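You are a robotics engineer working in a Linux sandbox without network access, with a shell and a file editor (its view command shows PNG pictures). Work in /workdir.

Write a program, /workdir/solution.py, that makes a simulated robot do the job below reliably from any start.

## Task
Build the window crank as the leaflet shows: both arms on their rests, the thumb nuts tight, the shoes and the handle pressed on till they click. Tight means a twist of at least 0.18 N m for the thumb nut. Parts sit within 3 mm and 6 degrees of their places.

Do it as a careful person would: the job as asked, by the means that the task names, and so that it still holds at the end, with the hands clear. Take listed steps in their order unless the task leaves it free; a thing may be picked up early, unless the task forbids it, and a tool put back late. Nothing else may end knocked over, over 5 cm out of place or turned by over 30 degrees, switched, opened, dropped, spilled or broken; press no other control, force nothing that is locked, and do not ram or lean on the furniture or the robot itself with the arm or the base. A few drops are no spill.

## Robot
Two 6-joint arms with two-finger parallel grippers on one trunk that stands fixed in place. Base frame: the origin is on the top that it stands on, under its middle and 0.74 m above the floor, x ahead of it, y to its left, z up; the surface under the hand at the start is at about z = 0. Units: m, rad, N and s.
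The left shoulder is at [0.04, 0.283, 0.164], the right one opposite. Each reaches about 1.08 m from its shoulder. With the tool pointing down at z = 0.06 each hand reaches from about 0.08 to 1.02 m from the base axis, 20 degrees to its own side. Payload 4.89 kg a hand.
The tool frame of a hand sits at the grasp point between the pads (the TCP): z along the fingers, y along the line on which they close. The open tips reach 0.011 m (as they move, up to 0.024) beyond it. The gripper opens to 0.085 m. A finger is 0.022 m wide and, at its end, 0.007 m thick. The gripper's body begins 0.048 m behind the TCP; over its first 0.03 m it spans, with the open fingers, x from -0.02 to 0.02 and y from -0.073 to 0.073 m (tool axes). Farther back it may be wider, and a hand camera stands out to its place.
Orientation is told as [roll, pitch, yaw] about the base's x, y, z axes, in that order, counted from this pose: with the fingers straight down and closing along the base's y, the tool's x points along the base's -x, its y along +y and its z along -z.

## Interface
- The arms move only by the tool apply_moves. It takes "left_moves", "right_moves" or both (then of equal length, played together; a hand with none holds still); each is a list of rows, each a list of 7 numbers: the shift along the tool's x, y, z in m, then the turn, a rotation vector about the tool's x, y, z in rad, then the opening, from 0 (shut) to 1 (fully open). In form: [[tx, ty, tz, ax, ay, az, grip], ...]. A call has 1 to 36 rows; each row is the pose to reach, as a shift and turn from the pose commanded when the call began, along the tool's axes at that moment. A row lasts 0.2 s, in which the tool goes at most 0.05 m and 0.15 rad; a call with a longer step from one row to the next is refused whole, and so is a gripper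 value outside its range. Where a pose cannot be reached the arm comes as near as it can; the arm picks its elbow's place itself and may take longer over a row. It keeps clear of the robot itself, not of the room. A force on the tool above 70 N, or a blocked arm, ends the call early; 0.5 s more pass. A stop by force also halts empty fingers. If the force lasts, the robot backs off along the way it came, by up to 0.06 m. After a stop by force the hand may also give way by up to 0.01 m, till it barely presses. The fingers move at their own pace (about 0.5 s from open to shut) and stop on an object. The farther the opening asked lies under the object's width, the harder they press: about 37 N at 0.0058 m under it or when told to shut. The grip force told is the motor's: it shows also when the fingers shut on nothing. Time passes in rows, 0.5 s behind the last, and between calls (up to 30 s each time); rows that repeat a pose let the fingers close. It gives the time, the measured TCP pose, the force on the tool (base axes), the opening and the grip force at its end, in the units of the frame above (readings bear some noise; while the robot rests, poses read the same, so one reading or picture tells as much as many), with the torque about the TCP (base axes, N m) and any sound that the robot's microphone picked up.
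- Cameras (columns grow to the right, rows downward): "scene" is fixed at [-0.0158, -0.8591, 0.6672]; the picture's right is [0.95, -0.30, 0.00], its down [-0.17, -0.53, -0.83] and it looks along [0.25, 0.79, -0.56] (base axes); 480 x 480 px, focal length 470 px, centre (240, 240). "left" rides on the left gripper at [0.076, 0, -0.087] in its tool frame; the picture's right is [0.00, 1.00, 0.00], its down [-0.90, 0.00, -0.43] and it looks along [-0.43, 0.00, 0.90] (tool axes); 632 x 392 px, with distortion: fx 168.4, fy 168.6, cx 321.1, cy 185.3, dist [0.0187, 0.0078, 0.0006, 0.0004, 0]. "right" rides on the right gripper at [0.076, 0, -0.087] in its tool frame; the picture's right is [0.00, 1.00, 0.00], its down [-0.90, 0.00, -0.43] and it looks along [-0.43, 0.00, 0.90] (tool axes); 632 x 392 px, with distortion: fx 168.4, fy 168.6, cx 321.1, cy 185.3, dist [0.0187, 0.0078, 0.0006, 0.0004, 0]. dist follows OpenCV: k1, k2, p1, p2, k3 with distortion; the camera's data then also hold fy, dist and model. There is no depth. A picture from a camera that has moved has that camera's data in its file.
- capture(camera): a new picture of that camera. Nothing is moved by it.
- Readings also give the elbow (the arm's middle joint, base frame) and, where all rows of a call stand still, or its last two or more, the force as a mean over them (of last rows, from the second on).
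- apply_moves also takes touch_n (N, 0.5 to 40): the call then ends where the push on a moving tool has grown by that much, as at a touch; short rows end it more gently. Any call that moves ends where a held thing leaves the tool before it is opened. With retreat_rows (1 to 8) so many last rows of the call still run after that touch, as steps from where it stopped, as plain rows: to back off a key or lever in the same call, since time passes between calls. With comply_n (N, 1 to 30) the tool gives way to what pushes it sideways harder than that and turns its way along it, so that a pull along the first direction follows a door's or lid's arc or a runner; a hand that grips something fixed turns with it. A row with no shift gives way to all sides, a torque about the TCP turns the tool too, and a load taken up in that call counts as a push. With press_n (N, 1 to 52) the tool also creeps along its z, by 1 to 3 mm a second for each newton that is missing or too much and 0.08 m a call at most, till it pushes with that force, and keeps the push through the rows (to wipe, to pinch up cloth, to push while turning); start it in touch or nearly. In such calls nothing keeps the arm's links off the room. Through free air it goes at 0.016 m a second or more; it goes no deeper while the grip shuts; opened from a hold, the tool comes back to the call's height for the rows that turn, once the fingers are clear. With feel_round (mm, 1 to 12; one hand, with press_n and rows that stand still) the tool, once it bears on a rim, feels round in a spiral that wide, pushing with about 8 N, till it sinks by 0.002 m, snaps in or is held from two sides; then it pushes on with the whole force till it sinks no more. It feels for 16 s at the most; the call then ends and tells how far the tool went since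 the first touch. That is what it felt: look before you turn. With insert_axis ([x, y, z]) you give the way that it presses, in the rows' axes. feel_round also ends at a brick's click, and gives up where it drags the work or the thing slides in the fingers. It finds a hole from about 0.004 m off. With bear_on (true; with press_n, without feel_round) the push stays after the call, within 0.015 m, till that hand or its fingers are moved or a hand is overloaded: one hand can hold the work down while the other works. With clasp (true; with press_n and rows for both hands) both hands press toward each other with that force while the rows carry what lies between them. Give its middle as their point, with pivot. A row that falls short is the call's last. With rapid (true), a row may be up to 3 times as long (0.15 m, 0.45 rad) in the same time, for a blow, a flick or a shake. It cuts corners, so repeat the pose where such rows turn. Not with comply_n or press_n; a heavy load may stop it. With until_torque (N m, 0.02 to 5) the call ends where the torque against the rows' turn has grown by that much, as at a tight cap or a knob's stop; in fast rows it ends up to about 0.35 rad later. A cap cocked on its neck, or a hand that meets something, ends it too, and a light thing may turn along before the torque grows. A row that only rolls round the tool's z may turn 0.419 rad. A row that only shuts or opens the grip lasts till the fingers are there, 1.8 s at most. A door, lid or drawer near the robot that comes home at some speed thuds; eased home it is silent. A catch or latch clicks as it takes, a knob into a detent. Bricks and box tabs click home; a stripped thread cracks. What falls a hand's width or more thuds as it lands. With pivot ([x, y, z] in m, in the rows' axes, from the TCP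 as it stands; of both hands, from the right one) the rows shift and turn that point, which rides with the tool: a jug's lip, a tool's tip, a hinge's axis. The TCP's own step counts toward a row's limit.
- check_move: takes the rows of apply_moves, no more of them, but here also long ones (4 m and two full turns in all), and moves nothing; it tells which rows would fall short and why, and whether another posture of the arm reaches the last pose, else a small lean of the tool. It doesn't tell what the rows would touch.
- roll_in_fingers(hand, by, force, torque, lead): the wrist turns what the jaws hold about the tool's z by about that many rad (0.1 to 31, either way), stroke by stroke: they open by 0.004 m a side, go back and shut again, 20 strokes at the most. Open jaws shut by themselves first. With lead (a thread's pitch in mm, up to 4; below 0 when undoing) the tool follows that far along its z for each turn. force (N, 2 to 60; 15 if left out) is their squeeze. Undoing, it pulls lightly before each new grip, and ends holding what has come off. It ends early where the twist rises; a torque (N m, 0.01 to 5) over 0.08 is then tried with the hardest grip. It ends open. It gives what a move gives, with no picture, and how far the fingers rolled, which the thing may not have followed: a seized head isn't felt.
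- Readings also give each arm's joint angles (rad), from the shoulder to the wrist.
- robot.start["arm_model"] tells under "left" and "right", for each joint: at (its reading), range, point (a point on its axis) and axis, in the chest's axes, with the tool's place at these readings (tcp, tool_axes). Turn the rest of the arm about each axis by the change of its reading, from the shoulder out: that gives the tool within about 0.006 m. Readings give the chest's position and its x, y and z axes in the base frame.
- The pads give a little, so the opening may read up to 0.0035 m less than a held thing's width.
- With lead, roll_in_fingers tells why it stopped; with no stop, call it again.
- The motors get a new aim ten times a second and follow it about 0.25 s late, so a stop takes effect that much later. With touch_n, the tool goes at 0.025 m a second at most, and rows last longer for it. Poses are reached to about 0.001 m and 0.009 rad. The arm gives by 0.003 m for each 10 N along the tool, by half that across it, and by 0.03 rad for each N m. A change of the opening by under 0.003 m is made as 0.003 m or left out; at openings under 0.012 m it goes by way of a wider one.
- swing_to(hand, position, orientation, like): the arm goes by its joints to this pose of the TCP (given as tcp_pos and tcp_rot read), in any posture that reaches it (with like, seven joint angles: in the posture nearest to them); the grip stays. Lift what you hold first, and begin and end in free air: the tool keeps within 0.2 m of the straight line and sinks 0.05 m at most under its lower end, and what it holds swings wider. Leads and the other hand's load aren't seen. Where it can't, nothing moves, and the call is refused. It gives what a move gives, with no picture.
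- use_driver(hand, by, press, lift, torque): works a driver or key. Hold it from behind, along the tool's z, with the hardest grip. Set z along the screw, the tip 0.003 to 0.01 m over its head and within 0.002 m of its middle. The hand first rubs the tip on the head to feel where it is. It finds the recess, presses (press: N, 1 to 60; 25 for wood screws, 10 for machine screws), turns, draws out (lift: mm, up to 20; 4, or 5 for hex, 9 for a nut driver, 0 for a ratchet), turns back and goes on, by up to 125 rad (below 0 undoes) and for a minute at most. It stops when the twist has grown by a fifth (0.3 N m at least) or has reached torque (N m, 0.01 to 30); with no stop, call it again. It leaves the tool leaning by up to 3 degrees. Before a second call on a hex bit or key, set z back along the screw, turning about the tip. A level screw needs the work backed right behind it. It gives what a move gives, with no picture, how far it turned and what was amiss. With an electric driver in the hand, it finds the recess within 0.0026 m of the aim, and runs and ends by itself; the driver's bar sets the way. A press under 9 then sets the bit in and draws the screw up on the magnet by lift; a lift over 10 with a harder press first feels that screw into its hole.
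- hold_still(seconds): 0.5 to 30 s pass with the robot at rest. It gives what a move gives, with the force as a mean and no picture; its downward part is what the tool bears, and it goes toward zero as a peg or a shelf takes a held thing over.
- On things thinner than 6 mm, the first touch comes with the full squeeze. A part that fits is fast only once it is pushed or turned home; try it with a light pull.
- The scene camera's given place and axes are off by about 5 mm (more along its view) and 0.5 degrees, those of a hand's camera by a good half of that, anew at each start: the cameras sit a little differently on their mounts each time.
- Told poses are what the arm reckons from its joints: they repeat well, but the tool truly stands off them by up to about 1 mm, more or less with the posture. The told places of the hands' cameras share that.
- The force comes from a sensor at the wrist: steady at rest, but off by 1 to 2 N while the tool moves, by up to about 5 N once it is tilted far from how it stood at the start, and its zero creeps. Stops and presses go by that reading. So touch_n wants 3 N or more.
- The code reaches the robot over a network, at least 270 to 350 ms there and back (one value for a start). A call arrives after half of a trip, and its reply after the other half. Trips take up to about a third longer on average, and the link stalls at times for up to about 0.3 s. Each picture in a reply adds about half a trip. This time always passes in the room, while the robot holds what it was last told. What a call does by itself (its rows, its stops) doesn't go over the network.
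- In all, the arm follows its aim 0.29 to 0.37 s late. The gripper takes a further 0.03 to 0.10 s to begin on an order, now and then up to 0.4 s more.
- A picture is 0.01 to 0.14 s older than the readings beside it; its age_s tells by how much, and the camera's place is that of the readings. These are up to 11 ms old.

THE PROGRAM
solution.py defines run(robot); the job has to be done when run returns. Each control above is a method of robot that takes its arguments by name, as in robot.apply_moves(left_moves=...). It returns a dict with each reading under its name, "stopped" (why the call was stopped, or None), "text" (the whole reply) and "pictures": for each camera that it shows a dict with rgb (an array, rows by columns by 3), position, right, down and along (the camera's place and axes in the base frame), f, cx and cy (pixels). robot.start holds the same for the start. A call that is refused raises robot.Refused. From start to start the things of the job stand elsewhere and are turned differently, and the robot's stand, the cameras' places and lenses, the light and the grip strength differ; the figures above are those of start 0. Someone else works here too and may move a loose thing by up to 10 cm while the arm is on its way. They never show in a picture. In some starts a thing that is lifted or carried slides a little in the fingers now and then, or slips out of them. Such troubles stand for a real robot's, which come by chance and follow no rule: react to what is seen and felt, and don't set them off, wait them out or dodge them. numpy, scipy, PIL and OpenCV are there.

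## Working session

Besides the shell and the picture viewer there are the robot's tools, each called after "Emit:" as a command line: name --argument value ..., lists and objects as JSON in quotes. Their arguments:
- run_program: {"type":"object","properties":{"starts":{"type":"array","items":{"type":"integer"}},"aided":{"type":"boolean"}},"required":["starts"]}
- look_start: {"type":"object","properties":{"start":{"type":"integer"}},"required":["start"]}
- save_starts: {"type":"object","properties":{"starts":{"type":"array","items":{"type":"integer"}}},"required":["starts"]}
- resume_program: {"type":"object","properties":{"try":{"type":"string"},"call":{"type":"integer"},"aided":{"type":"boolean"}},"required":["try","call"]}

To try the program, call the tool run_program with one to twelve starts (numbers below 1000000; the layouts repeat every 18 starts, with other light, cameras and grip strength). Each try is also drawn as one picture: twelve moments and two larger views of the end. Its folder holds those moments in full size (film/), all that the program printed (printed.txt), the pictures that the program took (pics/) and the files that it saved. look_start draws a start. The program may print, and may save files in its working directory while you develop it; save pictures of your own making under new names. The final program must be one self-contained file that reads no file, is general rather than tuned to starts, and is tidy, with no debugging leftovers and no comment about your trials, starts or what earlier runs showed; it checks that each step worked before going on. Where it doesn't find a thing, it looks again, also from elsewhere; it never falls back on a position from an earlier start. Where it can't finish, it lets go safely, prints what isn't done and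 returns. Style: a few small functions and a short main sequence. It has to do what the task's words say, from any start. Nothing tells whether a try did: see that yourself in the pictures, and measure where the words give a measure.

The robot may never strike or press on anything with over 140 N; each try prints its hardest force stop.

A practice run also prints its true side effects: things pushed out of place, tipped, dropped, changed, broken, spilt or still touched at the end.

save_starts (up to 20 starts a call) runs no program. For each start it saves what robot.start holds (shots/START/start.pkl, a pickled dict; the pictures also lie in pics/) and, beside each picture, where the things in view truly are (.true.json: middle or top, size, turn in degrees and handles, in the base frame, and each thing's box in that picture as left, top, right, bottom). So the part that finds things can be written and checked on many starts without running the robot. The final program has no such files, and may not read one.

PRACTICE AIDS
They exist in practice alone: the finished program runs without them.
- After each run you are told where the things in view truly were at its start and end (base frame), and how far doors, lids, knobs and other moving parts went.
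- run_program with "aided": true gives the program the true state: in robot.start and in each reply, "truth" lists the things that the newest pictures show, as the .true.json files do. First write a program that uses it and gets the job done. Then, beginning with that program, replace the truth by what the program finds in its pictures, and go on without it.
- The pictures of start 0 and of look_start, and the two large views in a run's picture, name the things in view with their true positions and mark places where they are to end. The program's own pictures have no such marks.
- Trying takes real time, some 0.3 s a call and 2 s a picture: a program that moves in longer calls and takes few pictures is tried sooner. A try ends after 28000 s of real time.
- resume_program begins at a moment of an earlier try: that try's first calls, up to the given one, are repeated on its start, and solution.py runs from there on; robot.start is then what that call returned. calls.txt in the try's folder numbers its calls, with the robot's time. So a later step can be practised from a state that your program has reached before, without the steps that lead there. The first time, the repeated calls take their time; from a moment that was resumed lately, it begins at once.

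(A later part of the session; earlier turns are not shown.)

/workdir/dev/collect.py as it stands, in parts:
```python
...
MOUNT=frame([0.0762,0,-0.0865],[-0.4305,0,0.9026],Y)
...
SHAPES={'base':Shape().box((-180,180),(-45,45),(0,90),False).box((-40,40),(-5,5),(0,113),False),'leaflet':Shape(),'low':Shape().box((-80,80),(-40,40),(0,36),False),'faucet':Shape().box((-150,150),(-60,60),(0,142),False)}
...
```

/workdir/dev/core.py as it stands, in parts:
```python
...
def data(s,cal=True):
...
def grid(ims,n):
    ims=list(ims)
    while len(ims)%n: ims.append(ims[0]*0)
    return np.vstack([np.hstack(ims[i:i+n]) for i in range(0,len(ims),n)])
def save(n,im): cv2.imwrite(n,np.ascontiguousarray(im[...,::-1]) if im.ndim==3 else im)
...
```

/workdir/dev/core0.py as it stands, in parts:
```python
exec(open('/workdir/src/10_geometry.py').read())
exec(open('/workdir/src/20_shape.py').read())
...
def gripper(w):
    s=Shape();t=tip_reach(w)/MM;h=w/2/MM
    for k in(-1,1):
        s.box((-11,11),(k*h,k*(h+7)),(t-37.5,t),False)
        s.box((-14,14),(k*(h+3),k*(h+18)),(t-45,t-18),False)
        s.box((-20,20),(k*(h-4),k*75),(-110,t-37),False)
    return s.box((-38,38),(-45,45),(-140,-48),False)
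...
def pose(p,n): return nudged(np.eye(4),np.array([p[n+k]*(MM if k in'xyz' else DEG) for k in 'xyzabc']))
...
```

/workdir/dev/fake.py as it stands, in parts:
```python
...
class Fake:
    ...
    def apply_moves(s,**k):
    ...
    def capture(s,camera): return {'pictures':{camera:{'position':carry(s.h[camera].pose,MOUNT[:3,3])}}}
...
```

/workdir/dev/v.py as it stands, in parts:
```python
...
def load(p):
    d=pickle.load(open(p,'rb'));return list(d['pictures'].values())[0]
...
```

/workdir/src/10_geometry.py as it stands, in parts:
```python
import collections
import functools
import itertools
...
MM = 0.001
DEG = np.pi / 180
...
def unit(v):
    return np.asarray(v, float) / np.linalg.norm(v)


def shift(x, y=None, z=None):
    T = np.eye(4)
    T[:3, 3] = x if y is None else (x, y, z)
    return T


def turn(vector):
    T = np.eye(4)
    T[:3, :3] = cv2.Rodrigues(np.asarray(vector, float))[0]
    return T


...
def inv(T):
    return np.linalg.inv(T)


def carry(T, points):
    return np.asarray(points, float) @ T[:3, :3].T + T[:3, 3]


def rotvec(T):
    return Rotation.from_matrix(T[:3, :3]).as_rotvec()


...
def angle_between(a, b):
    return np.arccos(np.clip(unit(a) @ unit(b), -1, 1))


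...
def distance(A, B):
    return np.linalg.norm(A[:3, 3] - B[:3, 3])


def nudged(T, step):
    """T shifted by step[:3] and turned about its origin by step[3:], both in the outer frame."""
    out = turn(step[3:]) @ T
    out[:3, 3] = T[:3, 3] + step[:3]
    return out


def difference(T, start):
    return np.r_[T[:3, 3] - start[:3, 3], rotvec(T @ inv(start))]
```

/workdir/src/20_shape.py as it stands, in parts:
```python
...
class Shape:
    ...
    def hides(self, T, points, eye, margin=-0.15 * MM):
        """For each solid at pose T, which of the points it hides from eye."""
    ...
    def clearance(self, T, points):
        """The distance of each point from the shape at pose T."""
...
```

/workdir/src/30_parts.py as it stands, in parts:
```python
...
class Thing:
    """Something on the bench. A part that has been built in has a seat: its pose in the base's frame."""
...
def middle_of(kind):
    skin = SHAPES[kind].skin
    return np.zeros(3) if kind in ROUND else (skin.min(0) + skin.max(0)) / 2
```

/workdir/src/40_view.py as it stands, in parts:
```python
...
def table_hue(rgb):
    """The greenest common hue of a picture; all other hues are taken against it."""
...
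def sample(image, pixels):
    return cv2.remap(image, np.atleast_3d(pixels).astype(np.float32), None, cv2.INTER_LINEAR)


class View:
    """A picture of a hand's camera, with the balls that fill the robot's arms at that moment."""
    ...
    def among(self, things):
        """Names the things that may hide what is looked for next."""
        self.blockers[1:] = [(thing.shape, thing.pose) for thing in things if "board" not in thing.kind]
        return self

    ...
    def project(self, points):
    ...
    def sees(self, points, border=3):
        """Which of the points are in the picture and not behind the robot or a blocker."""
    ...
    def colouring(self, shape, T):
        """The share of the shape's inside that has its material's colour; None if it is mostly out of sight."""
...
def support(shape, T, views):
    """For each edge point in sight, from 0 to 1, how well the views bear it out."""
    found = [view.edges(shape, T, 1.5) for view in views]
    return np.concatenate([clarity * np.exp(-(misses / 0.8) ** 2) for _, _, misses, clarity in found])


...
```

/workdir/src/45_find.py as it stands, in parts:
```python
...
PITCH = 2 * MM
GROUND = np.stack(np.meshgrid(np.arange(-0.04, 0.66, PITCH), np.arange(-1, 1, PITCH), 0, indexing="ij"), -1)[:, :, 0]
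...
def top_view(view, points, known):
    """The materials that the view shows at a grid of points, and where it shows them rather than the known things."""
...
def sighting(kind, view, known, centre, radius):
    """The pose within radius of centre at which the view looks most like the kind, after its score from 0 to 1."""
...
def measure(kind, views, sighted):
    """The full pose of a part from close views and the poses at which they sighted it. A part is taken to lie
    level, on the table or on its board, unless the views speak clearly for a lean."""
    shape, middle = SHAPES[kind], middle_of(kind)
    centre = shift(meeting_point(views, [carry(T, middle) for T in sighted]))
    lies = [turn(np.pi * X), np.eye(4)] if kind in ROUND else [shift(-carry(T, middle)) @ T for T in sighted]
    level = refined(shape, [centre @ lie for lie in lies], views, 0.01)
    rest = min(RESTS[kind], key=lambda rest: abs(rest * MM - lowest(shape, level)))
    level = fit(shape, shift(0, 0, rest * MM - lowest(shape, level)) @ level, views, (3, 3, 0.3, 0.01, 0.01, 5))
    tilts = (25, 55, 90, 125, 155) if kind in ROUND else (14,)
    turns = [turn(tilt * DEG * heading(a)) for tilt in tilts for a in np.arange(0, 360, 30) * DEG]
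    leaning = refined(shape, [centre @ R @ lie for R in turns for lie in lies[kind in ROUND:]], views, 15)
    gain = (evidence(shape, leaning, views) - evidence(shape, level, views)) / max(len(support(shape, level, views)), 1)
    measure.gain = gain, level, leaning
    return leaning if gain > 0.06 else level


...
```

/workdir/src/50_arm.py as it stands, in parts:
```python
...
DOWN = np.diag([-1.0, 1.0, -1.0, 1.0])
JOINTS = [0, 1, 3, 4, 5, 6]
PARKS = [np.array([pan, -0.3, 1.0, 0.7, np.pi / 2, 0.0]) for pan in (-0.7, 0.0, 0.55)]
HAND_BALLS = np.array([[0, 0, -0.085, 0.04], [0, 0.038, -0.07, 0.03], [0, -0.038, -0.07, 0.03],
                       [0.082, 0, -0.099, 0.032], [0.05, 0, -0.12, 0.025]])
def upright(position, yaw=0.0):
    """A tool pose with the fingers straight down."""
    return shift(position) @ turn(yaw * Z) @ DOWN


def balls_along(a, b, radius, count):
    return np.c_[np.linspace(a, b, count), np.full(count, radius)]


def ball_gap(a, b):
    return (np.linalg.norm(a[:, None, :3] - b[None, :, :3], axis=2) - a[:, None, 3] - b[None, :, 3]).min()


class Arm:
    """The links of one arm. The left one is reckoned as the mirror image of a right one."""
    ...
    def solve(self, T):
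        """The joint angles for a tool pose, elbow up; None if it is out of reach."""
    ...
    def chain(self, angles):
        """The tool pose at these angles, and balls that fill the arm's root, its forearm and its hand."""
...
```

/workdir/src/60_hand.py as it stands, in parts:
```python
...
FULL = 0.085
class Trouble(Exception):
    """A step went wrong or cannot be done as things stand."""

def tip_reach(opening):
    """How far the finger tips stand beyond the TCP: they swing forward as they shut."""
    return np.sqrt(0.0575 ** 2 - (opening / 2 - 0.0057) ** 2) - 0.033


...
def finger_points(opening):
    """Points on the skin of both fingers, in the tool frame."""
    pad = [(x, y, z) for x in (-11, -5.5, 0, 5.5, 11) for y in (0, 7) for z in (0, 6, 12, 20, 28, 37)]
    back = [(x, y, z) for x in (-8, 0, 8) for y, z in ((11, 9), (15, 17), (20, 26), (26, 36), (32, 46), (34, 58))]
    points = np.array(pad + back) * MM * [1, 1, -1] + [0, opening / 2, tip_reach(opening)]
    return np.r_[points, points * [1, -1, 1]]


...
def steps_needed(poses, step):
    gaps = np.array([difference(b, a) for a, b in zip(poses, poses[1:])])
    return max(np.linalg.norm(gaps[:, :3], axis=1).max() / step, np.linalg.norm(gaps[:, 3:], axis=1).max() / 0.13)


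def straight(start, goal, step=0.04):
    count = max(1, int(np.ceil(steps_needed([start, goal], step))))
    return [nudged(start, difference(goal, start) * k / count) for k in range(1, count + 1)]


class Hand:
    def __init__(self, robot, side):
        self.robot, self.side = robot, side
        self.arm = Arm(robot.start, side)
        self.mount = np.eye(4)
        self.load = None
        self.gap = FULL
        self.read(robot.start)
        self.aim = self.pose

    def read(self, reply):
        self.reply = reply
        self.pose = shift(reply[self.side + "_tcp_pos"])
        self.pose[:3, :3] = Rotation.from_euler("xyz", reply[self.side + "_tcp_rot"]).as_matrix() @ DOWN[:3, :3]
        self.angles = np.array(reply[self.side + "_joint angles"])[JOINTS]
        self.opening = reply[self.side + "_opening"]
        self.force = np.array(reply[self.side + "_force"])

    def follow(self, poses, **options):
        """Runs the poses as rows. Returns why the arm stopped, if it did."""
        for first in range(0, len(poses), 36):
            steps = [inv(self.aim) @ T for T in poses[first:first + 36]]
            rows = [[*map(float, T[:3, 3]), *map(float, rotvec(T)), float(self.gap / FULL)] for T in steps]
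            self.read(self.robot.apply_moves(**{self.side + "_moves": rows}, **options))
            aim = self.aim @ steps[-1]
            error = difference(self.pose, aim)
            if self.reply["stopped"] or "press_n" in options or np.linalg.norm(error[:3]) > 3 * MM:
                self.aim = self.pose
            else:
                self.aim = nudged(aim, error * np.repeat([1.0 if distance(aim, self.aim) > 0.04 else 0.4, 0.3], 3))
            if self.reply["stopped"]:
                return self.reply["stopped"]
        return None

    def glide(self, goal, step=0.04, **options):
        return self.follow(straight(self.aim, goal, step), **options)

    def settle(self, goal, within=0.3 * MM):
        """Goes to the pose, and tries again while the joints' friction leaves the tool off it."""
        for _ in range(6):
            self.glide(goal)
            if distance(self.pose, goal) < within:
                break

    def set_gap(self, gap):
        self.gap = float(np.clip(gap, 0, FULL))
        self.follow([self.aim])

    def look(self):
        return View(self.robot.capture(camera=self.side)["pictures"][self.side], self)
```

```bash
cd /workdir; python3 - <<'E'
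def sub(f,a,b):
    s=open(f).read();assert a in s,(f,a);open(f,'w').write(s.replace(a,b))
sub('src/45_find.py','''    measure.gain = gain, level, leaning
    return leaning if gain > 0.06 else level
''','''    return leaning if gain > 0.09 and (kind not in ROUND or abs(leaning[2, 2]) < np.cos(7 * DEG)) else level
''')
s=open('src/60_hand.py').read()
s=s[:s.index('class Hand:')]+'''class Hand:
    def __init__(self, robot, side):
        self.robot, self.side = robot, side
        self.arm = Arm(robot.start, side)
        self.mount, self.table_hue = MOUNT, None
        self.skew = np.eye(4)  # where this hand sees the base, in the frame of the base
        self.load, self.hold = None, None  # the part in the fingers, and its pose in the tool frame
        self.gap = FULL
        self.read(robot.start)
        self.aim = self.pose

    def read(self, reply):
        self.reply = reply
        self.pose = shift(reply[self.side + "_tcp_pos"])
        self.pose[:3, :3] = Rotation.from_euler("xyz", reply[self.side + "_tcp_rot"]).as_matrix() @ DOWN[:3, :3]
        self.angles = np.array(reply[self.side + "_joint angles"])[JOINTS]
        self.opening = reply[self.side + "_opening"]
        self.force = np.array(reply[self.side + "_force"])
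        if self.load:
            self.load.pose = self.pose @ self.hold

    def follow(self, poses, **options):
        """Runs the poses as rows. Returns why the arm stopped, if it did."""
        for first in range(0, len(poses), 36):
            steps = [inv(self.aim) @ T for T in poses[first:first + 36]]
            rows = [[*map(float, T[:3, 3]), *map(float, rotvec(T)), float(self.gap / FULL)] for T in steps]
            self.read(self.robot.apply_moves(**{self.side + "_moves": rows}, **options))
            aim = self.aim @ steps[-1]
            error = difference(self.pose, aim)
            if self.reply["stopped"] or "press_n" in options or np.linalg.norm(error[:3]) > 3 * MM:
                self.aim = self.pose
            else:
                self.aim = nudged(aim, error * np.repeat([1.0 if distance(aim, self.aim) > 0.04 else 0.4, 0.3], 3))
            if self.reply["stopped"]:
                return self.reply["stopped"]
        return None

    def glide(self, goal, step=0.04, **options):
        return self.follow(straight(self.aim, goal, step), **options)

    def settle(self, goal, within=0.3 * MM):
        """Goes to the pose, and tries again while the joints' friction leaves the tool off it."""
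        for _ in range(5):
            self.glide(goal)
            if distance(self.pose, goal) < within:
                break

    def set_gap(self, gap):
        self.gap = float(np.clip(gap, 0, FULL))
        self.follow([self.aim])

    def let_go(self, play=8 * MM):
        self.load = None
        self.set_gap(self.opening + play)

    def strain(self, T):
        """How unlike the arm's ease a tool pose is."""
        angles = self.arm.solve(T)
        if angles is None:
            return np.inf
        return (angle_between(T[:3, 2], -Z) / (35 * DEG)) ** 2 + 0.12 * np.abs(angles - EASE).sum()


'''
open('src/60_hand.py','w').write(s)
sub('src/50_arm.py','HAND_BALLS =','EASE = np.array([0.3, 0.0, 1.9, 1.9, np.pi / 2, 0.0])\nHAND_BALLS =')
E
cat > src/70_cell.py <<'E'
# ---------------------------------------------------------------- the workplace and ways through it

SKY = 0.17
MAST = np.r_[balls_along([0, 0, 0.03], [0, 0, 0.08], 0.06, 2), balls_along([0.04, 0, 0.09], [-0.08, 0, 0.09], 0.035, 4),
             balls_along([-0.01, 0, 0.1], [-0.2, 0, 1.0], 0.04, 16)]


def ground_index(points):
    cells = np.round((points[..., :2] - GROUND[0, 0, :2]) / PITCH).astype(int)
    return tuple(np.clip(cells, 0, np.array(GROUND.shape[:2]) - 1).T)


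class Cell:
    """The robot's hands and what is known of the bench. Whatever else stands on it counts as clutter."""

    def __init__(self, robot):
        self.hands = [Hand(robot, side) for side in ("left", "right")]
        self.things = [Thing("foot", shift(carry(hand.arm.mirror, hand.arm.root) * [1, 1, 0])) for hand in self.hands]
        self.base = None
        self.clutter_top, self.clutter_gaps = 0.0, np.zeros(GROUND.shape[:2])
        self.dice = np.random.default_rng(0)

    def other(self, hand):
        return self.hands[hand is self.hands[0]]

    def all(self, kind):
        return [thing for thing in self.things if thing.kind == kind]

    def besides(self, *things):
        return [thing for thing in self.things if thing not in things]

    def room(self, balls, but=()):
        """How far the balls keep from the table, the clutter and the known things."""
        centres, radii = balls[:, :3], balls[:, 3]
        clutter = np.hypot(self.clutter_gaps[ground_index(centres)], np.maximum(centres[:, 2] - self.clutter_top, 0))
        least = (np.minimum(clutter, centres[:, 2]) - radii).min()
        for thing in self.besides(*but, *(hand.load for hand in self.hands)):
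            near = np.linalg.norm(centres - thing.pose[:3, 3], axis=1) - radii < thing.shape.size + least
            if least > 0 and near.any():
                least = min(least, (thing.shape.clearance(thing.pose, centres[near]) - radii[near]).min())
        return least

    def clear(self, hand, angles, others, margin, gaps=None, but=()):
        """Whether the arm at these angles is clear of the room, of itself and of the other arm in one of its postures.
        The fingers are taken with the given gaps, or else as they are now and with their load."""
        if angles is None:
            return False
        T, root, forearm, front = hand.arm.chain(angles)
        points = [finger_points(gap) for gap in gaps or [hand.opening]]
        if hand.load and not gaps:
            points.append(carry(hand.hold, hand.load.shape.skin))
        fingers = np.pad(carry(T, np.concatenate(points)), ((0, 0), (0, 1)))
        if self.room(fingers, but) < margin or self.room(np.r_[forearm, front], but) < 6 * MM:
            return False
        tool = np.r_[front[-10:], fingers[::9]]
        moving = np.r_[root[9:], forearm, front, fingers[::9]]
        if ball_gap(root, np.r_[front, tool]) < 0.028 or ball_gap(forearm, tool) < 0.02 or ball_gap(MAST, moving) < 0.025:
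            return False
        arm = self.other(hand).arm
        return any(ball_gap(moving, np.concatenate(arm.chain(q)[1:])) > 0.028 for q in others)

    def reaches(self, hand, poses, margin, **how):
        """Whether the hand can take these poses, and rise from the last, once the other arm has made room."""
        poses = [*poses, *(shift(lift * Z) @ poses[-1] for lift in (0.04, 0.08))]
        return all(self.clear(hand, hand.arm.solve(T), PARKS, margin, **how) for T in poses)

    def rise(self, hand, T, others):
        """Rows from T straight up towards the travelling height, as far as they are clear."""
        rows = straight(T, shift((SKY + 0.02 - T[2, 3]) * Z) @ T, 0.035) if T[2, 3] < SKY + 0.01 else []
        return list(itertools.takewhile(lambda T: self.clear(hand, hand.arm.solve(T), others, 0.1 * MM), rows))

    def sweep(self, hand, stations, others):
        """Rows that go by the joints through the stations, high except near both ends. None if they are not clear."""
        ends = [hand.arm.chain(q)[0][:3, 3] for q in (stations[0], stations[-1])]
        rows = []
        for a, b in zip(stations, stations[1:]):
            count = int(10 * steps_needed([hand.arm.chain(q)[0] for q in np.linspace(a, b, 11)], 0.042)) + 1
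            for q in np.linspace(a, b, count + 1)[1:]:
                rows.append(hand.arm.chain(q)[0])
                x, y, z = rows[-1][:3, 3]
                floor = min([SKY] + [end[2] - 0.015 + 0.4 * np.hypot(x - end[0], y - end[1]) for end in ends])
                near_end = min(np.linalg.norm(rows[-1][:3, 3] - end) for end in ends) < 0.02
                if z < floor or not self.clear(hand, q, others, (1 if near_end else 8) * MM):
                    return None
        return rows

    def route(self, hand, goal, others):
        """Rows to the goal: up, across and down, with detours where needed. None if no clear way is found."""
        start, end = hand.arm.solve(hand.aim), hand.arm.solve(goal)
        if not self.clear(hand, end, others, 1 * MM):
            return None
        if start is None:
            start = hand.angles
        rows = distance(hand.aim, goal) < 0.12 and not hand.load and self.sweep(hand, [start, end], others)
        if rows:
            return rows
        up, down = self.rise(hand, hand.aim, others), self.rise(hand, goal, others)
        start, end = (hand.arm.solve(rows[-1]) if rows else q for rows, q in ((up, start), (down, end)))
        for attempt in range(160):
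            detour = []
            for share in np.sort(self.dice.random(min(2, -(-attempt // 50)))):
                q = start + share * (end - start)
                T = shift(self.dice.normal([0.02, 0, 0.06], [0.07, 0.09, 0.06])) @ hand.arm.chain(q)[0]
                detour.append(hand.arm.solve(T) if attempt % 2 else q + self.dice.normal(0, 0.3, 6))
            usable = all(q is not None and hand.arm.solve(hand.arm.chain(q)[0]) is not None for q in detour)
            rows = usable and self.sweep(hand, [start, *detour, end], others)
            if rows:
                return up + rows + down[-2::-1] + [goal]
        return None

    def drive(self, hand, rows):
        if hand.follow(rows):
            raise Trouble(f"the {hand.side} hand was stopped on its way: {hand.reply['stopped']}")

    def park(self, hand, parks=PARKS):
        for park in parks:
            rows = self.route(hand, hand.arm.chain(park)[0], [self.other(hand).angles])
            if rows:
                self.drive(hand, rows)
                return True
        return False

    def travel(self, hand, goal, then=()):
        """Takes the hand to the goal, after the other arm has made room for it and for the poses to follow."""
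        other = self.other(hand)

        def way(posture):
            there = np.concatenate(other.arm.chain(posture)[1:])
            if all(q is not None and ball_gap(np.concatenate(hand.arm.chain(q)[1:]), there) > 0.028
                   for q in map(hand.arm.solve, then)):
                return self.route(hand, goal, [posture])

        for last in (False, True):
            rows = way(other.angles)
            if rows:
                return self.drive(hand, rows)
            for park in PARKS:
                rows = way(park)
                if rows and self.park(other, [park]):
                    return self.drive(hand, rows)
            if last or not self.park(hand):
                raise NoWay(f"there is no clear way for the {hand.side} hand")

    def robot_balls(self, hand):
        """Balls that fill what the hand's camera may see of the robot, apart from its own gripper."""
        balls = [*hand.arm.chain(hand.angles)[1:3], *self.other(hand).arm.chain(self.other(hand).angles)[1:], MAST]
        return np.concatenate(balls) + [0, 0, 0, 0.012]

    def look(self, hand):
        picture = hand.robot.capture(camera=hand.side)["pictures"][hand.side]
        if hand.table_hue is None:
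            hand.table_hue = table_hue(picture["rgb"])
        return View(picture, hand, self.robot_balls(hand))

    def viewpoints(self, point, reach, hands, unlike, facing):
        """Hands and tool poses that show the point from about this far, best first: from another side than the
        given views, or in the given direction."""
        options = []
        for hand, yaw, lean, further in itertools.product(hands, np.arange(0, 360, 20), (0, -20, 20, -40), (0, 0.04, 0.1, 0.18)):
            T = turn(yaw * DEG * Z) @ turn(lean * DEG * Y) @ DOWN
            sight = T[:3, :3] @ unit([-0.4, 0, 1])
            T = shift(point - (reach + further) * sight) @ T @ shift(-MOUNT[:3, 3])
            angles = hand.arm.solve(T)
            if angles is not None:
                cost = 12 * sum(max(0, 0.65 - angle_between(sight, point - view.eye)) for view in unlike)
                cost += 6 * angle_between(sight, facing) if facing is not None else abs(lean) / 25
                options.append((cost + 25 * further + 0.15 * np.abs(angles - hand.angles).sum(), hand, T))
        for _, hand, T in sorted(options, key=lambda option: option[0]):
            if self.reaches(hand, [T], 12 * MM) and self.in_sight(point, carry(T, MOUNT[:3, 3])):
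                yield hand, T

    def in_sight(self, point, eye):
        tall = self.all("base") + self.all("leaflet") + self.all("foot")
        return not any(thing.shape.hides(thing.pose, point[None] + unit(eye - point) * 0.015, eye).any() for thing in tall)

    def look_at(self, point, reach, hands=None, unlike=(), facing=None):
        for hand, T in itertools.islice(self.viewpoints(point, reach, hands or self.hands, unlike, facing), 0, 15, 3):
            with contextlib.suppress(NoWay):
                self.travel(hand, T)
                return self.look(hand)
        raise NoWay(f"no hand can look at {np.round(point, 3)}")

    def move_base(self, T):
        self.base.pose = T
        for thing in self.things:
            if thing.seat is not None:
                thing.pose = T @ thing.seat


E
python3 - <<'E'
def sub(f,a,b):
    s=open(f).read();assert a in s,(f,a);open(f,'w').write(s.replace(a,b))
sub('/workdir/src/10_geometry.py','import functools','import contextlib\nimport functools')
sub('/workdir/src/60_hand.py','''def tip_reach''','''class NoWay(Trouble):
    """The planned pose cannot be reached; nothing is amiss with the work."""


def tip_reach''')
E
cat > src/75_scout.py <<'E'
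# ---------------------------------------------------------------- getting to know the bench

LIKENESS = {"base": 0.3, "leaflet": 0.3, "gear board": 0.3, "cover": 0.55, "arm": 0.55, "worm": 0.5, "handle": 0.65,
            "nut": 0.4, "bushing": 0.45, "shoe": 0.42}
JOB_REACH = 0.62  # the job's own parts lie within this distance of the base


def survey(cell, x=0.36):
    """Pictures of the whole bench from above the leaflet's height."""
    views = []
    for hand, side in zip(cell.hands, (1, -1)):
        hand.glide(shift(0, 0, max(0.0, 0.36 - hand.pose[2, 3])) @ hand.aim)
    for hand, side in zip(cell.hands, (1, -1)):
        for y in (0.1, 0.38, 0.66):
            with contextlib.suppress(NoWay):
                cell.travel(hand, upright([x, side * y, 0.33]) @ turn(12 * DEG * Y))
                views.append(cell.look(hand))
        cell.park(hand)
    return views


def best_sighting(cell, kind, views, radius, centre=None):
    """The best likeness of the kind in the views, near the given centre or else below each camera, with its pose."""
    found = [sighting(kind, view, cell.things, view.eye if centre is None else centre, radius) for view in views]
    return max(found, key=lambda pair: pair[0])


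def find_fixture(cell, kind, views, radius, centre=None):
    score, T = best_sighting(cell, kind, views, radius, centre)
    if score < LIKENESS[kind]:
        raise Trouble(f"the {kind} was not found")
    views = [view.among(cell.things) for view in views]
    return Thing(kind, fit(SHAPES[kind], T, views, (8, 8, 0.1, 0.1, 0.1, 3), (4, 3, 2)))


def find_boards(cell, views):
    """The two parts boards, one beyond each end of the base. They are known only by their outlines here."""
    boards = []
    for side in (1, -1):
        boards.append(find_fixture(cell, "gear board", views, 0.16, cell.base.pose[:3, 3] + side * 0.31 * Y))
    return boards


def map_clutter(cell, views):
    """Marks as clutter each wide patch that no view shows as bare table and no known thing accounts for."""
    bare = np.zeros(GROUND.shape[:2], bool)
    for view in views:
        maps, seen = top_view(view, GROUND, ())
        bare |= seen & (maps["table"] > 0.5)
    points = GROUND[~bare]
    bare[~bare] = np.min([thing.shape.clearance(thing.pose, points) for thing in cell.things], axis=0) < 0.02
    clutter = cv2.morphologyEx((~bare).astype(np.uint8), cv2.MORPH_OPEN, cv2.getStructuringElement(cv2.MORPH_ELLIPSE, (31, 31)))
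    cell.clutter_top, cell.clutter_gaps = 0.145, PITCH * cv2.distanceTransform(1 - clutter, cv2.DIST_L2, 5)


def calibrate(cell, hand):
    """Corrects the hand's camera from four views of the base, and notes where this hand sees the base."""
    base, views = cell.base, []
    for reach in (0.2, 0.17, 0.17, 0.17):
        views.append(cell.look_at(carry(base.pose, 0.1 * Z), reach - 0.02, [hand], views).among(cell.besides(base)))
    T = fit(base.shape, base.pose, views, (5, 5, 0.5, 0.1, 0.1, 2), (6, 4, 3, 2, 1.5, 1.5), calibrate=True)
    if support(base.shape, T, views).mean() < 0.3:
        raise Trouble("the base does not look as it should")
    if hand is cell.hands[0]:
        cell.move_base(T)
    hand.skew = inv(base.pose) @ T


def face_crank_side(cell):
    """Turns the base's frame so that the side with the label is at -y."""
    label, shares = SHAPES["label"], []
    poses = sorted((cell.base.pose, cell.base.pose @ turn(np.pi * Z)), key=lambda T: -T[0, 1])
    for T in poses:
        with contextlib.suppress(NoWay):
            view = cell.look_at(carry(T, middle_of("label")), 0.24, facing=T[:3, 1] - 0.9 * Z)
            shares.append((view.among(cell.besides(cell.base)).colouring(label, T) or 0, T))
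            if shares[-1][0] > 0.6:
                break
    share, T = max(shares, key=lambda pair: pair[0], default=(0, None))
    if share < 0.35:
        raise Trouble("the crank side's label was not found")
    cell.move_base(T)


def notice(cell, views, radius=0.22):
    """Adds the parts that are still missing from the stock and show in the views."""
    for kind, count in STOCK.items():
        while len(cell.all(kind)) < count:
            score, T = best_sighting(cell, kind, views, radius)
            if score < LIKENESS[kind]:
                break
            cell.things.append(Thing(kind, T))


def get_to_know(cell):
    views = survey(cell)
    cell.base = find_fixture(cell, "base", views, 0.36)
    cell.things.append(cell.base)
    cell.things.append(find_fixture(cell, "leaflet", views, 0.4, cell.base.pose[:3, 3] + 0.2 * X))
    boards = find_boards(cell, views)
    cell.things += boards
    map_clutter(cell, views)
    face_crank_side(cell)
    for hand in cell.hands:
        calibrate(cell, hand)
    for board in boards:
        views = [cell.look_at(carry(board.pose, [0, y, 0.01]), 0.27, facing=0.2 * X - Z) for y in (-0.07, 0.07)]
        board.pose = fit(board.shape, board.pose, [view.among(cell.things) for view in views], (4, 4, 0.1, 0.1, 0.1, 2))
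        notice(cell, views)


E
cat > /tmp/t.py <<'E'
exec(open('/workdir/dev/core.py').read())
ims=[]
for s in map(int,sys.argv[1:]):
    t=time.time();d=data(s,False);vs=d['views']('survey')
    cell=Cell(types.SimpleNamespace(start=d['start']))
    cell.base = find_fixture(cell, "base", vs, 0.36)
    cell.things.append(cell.base)
    cell.things.append(find_fixture(cell, "leaflet", vs, 0.4, cell.base.pose[:3, 3] + 0.2 * X))
    cell.things+=find_boards(cell,vs);t1=time.time()
    map_clutter(cell,vs)
    im=np.zeros(GROUND.shape[:2]+(3,),np.uint8);best=np.full(GROUND.shape[:2],9.)
    for v in vs:
        P=GROUND.reshape(-1,3);m=v.among(()).sees(P).reshape(best.shape);r=np.linalg.norm(GROUND-v.eye,axis=2);m&=r<best;best[m]=r[m]
        rgb=v.picture['rgb'];im[m]=np.clip(sample(rgb,v.project(GROUND))*(110/np.median(rgb[:200])),0,255)[m]
    im[cell.clutter_gaps==0,0]=255
    for th in cell.things:
        im[ground_index(carry(th.pose,np.r_[th.shape.points,th.shape.skin]))]=(0,0,255)
    ims.append(cv2.resize(im[::-1,::-1],None,fx=.6,fy=.6,interpolation=cv2.INTER_AREA));print(s,t1-t,time.time()-t1)
save('/tmp/a.png',grid(ims,3))
E
./py /tmp/t.py 18 19 20 21 22 23 25 26 27 28 29 30 31 32 33 34 35
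```

```text
18 5.520281791687012 3.9664247035980225
19 5.1088268756866455 3.6842119693756104
20 5.235882520675659 3.807864189147949
21 5.215245723724365 3.7928128242492676
22 5.3907294273376465 3.848611354827881
23 5.127770185470581 3.5597167015075684
25 5.183233261108398 3.442178249359131
26 5.198836088180542 3.768399477005005
27 5.159700870513916 3.564908981323242
28 5.287000894546509 3.6065478324890137
29 5.099443435668945 3.4860382080078125
30 5.0110650062561035 3.6652095317840576
31 4.928584814071655 3.4272096157073975
32 4.87888240814209 3.3870208263397217
33 5.101675510406494 3.7276179790496826
34 4.973161697387695 3.5072147846221924
35 5.228021621704102 3.686427116394043
```

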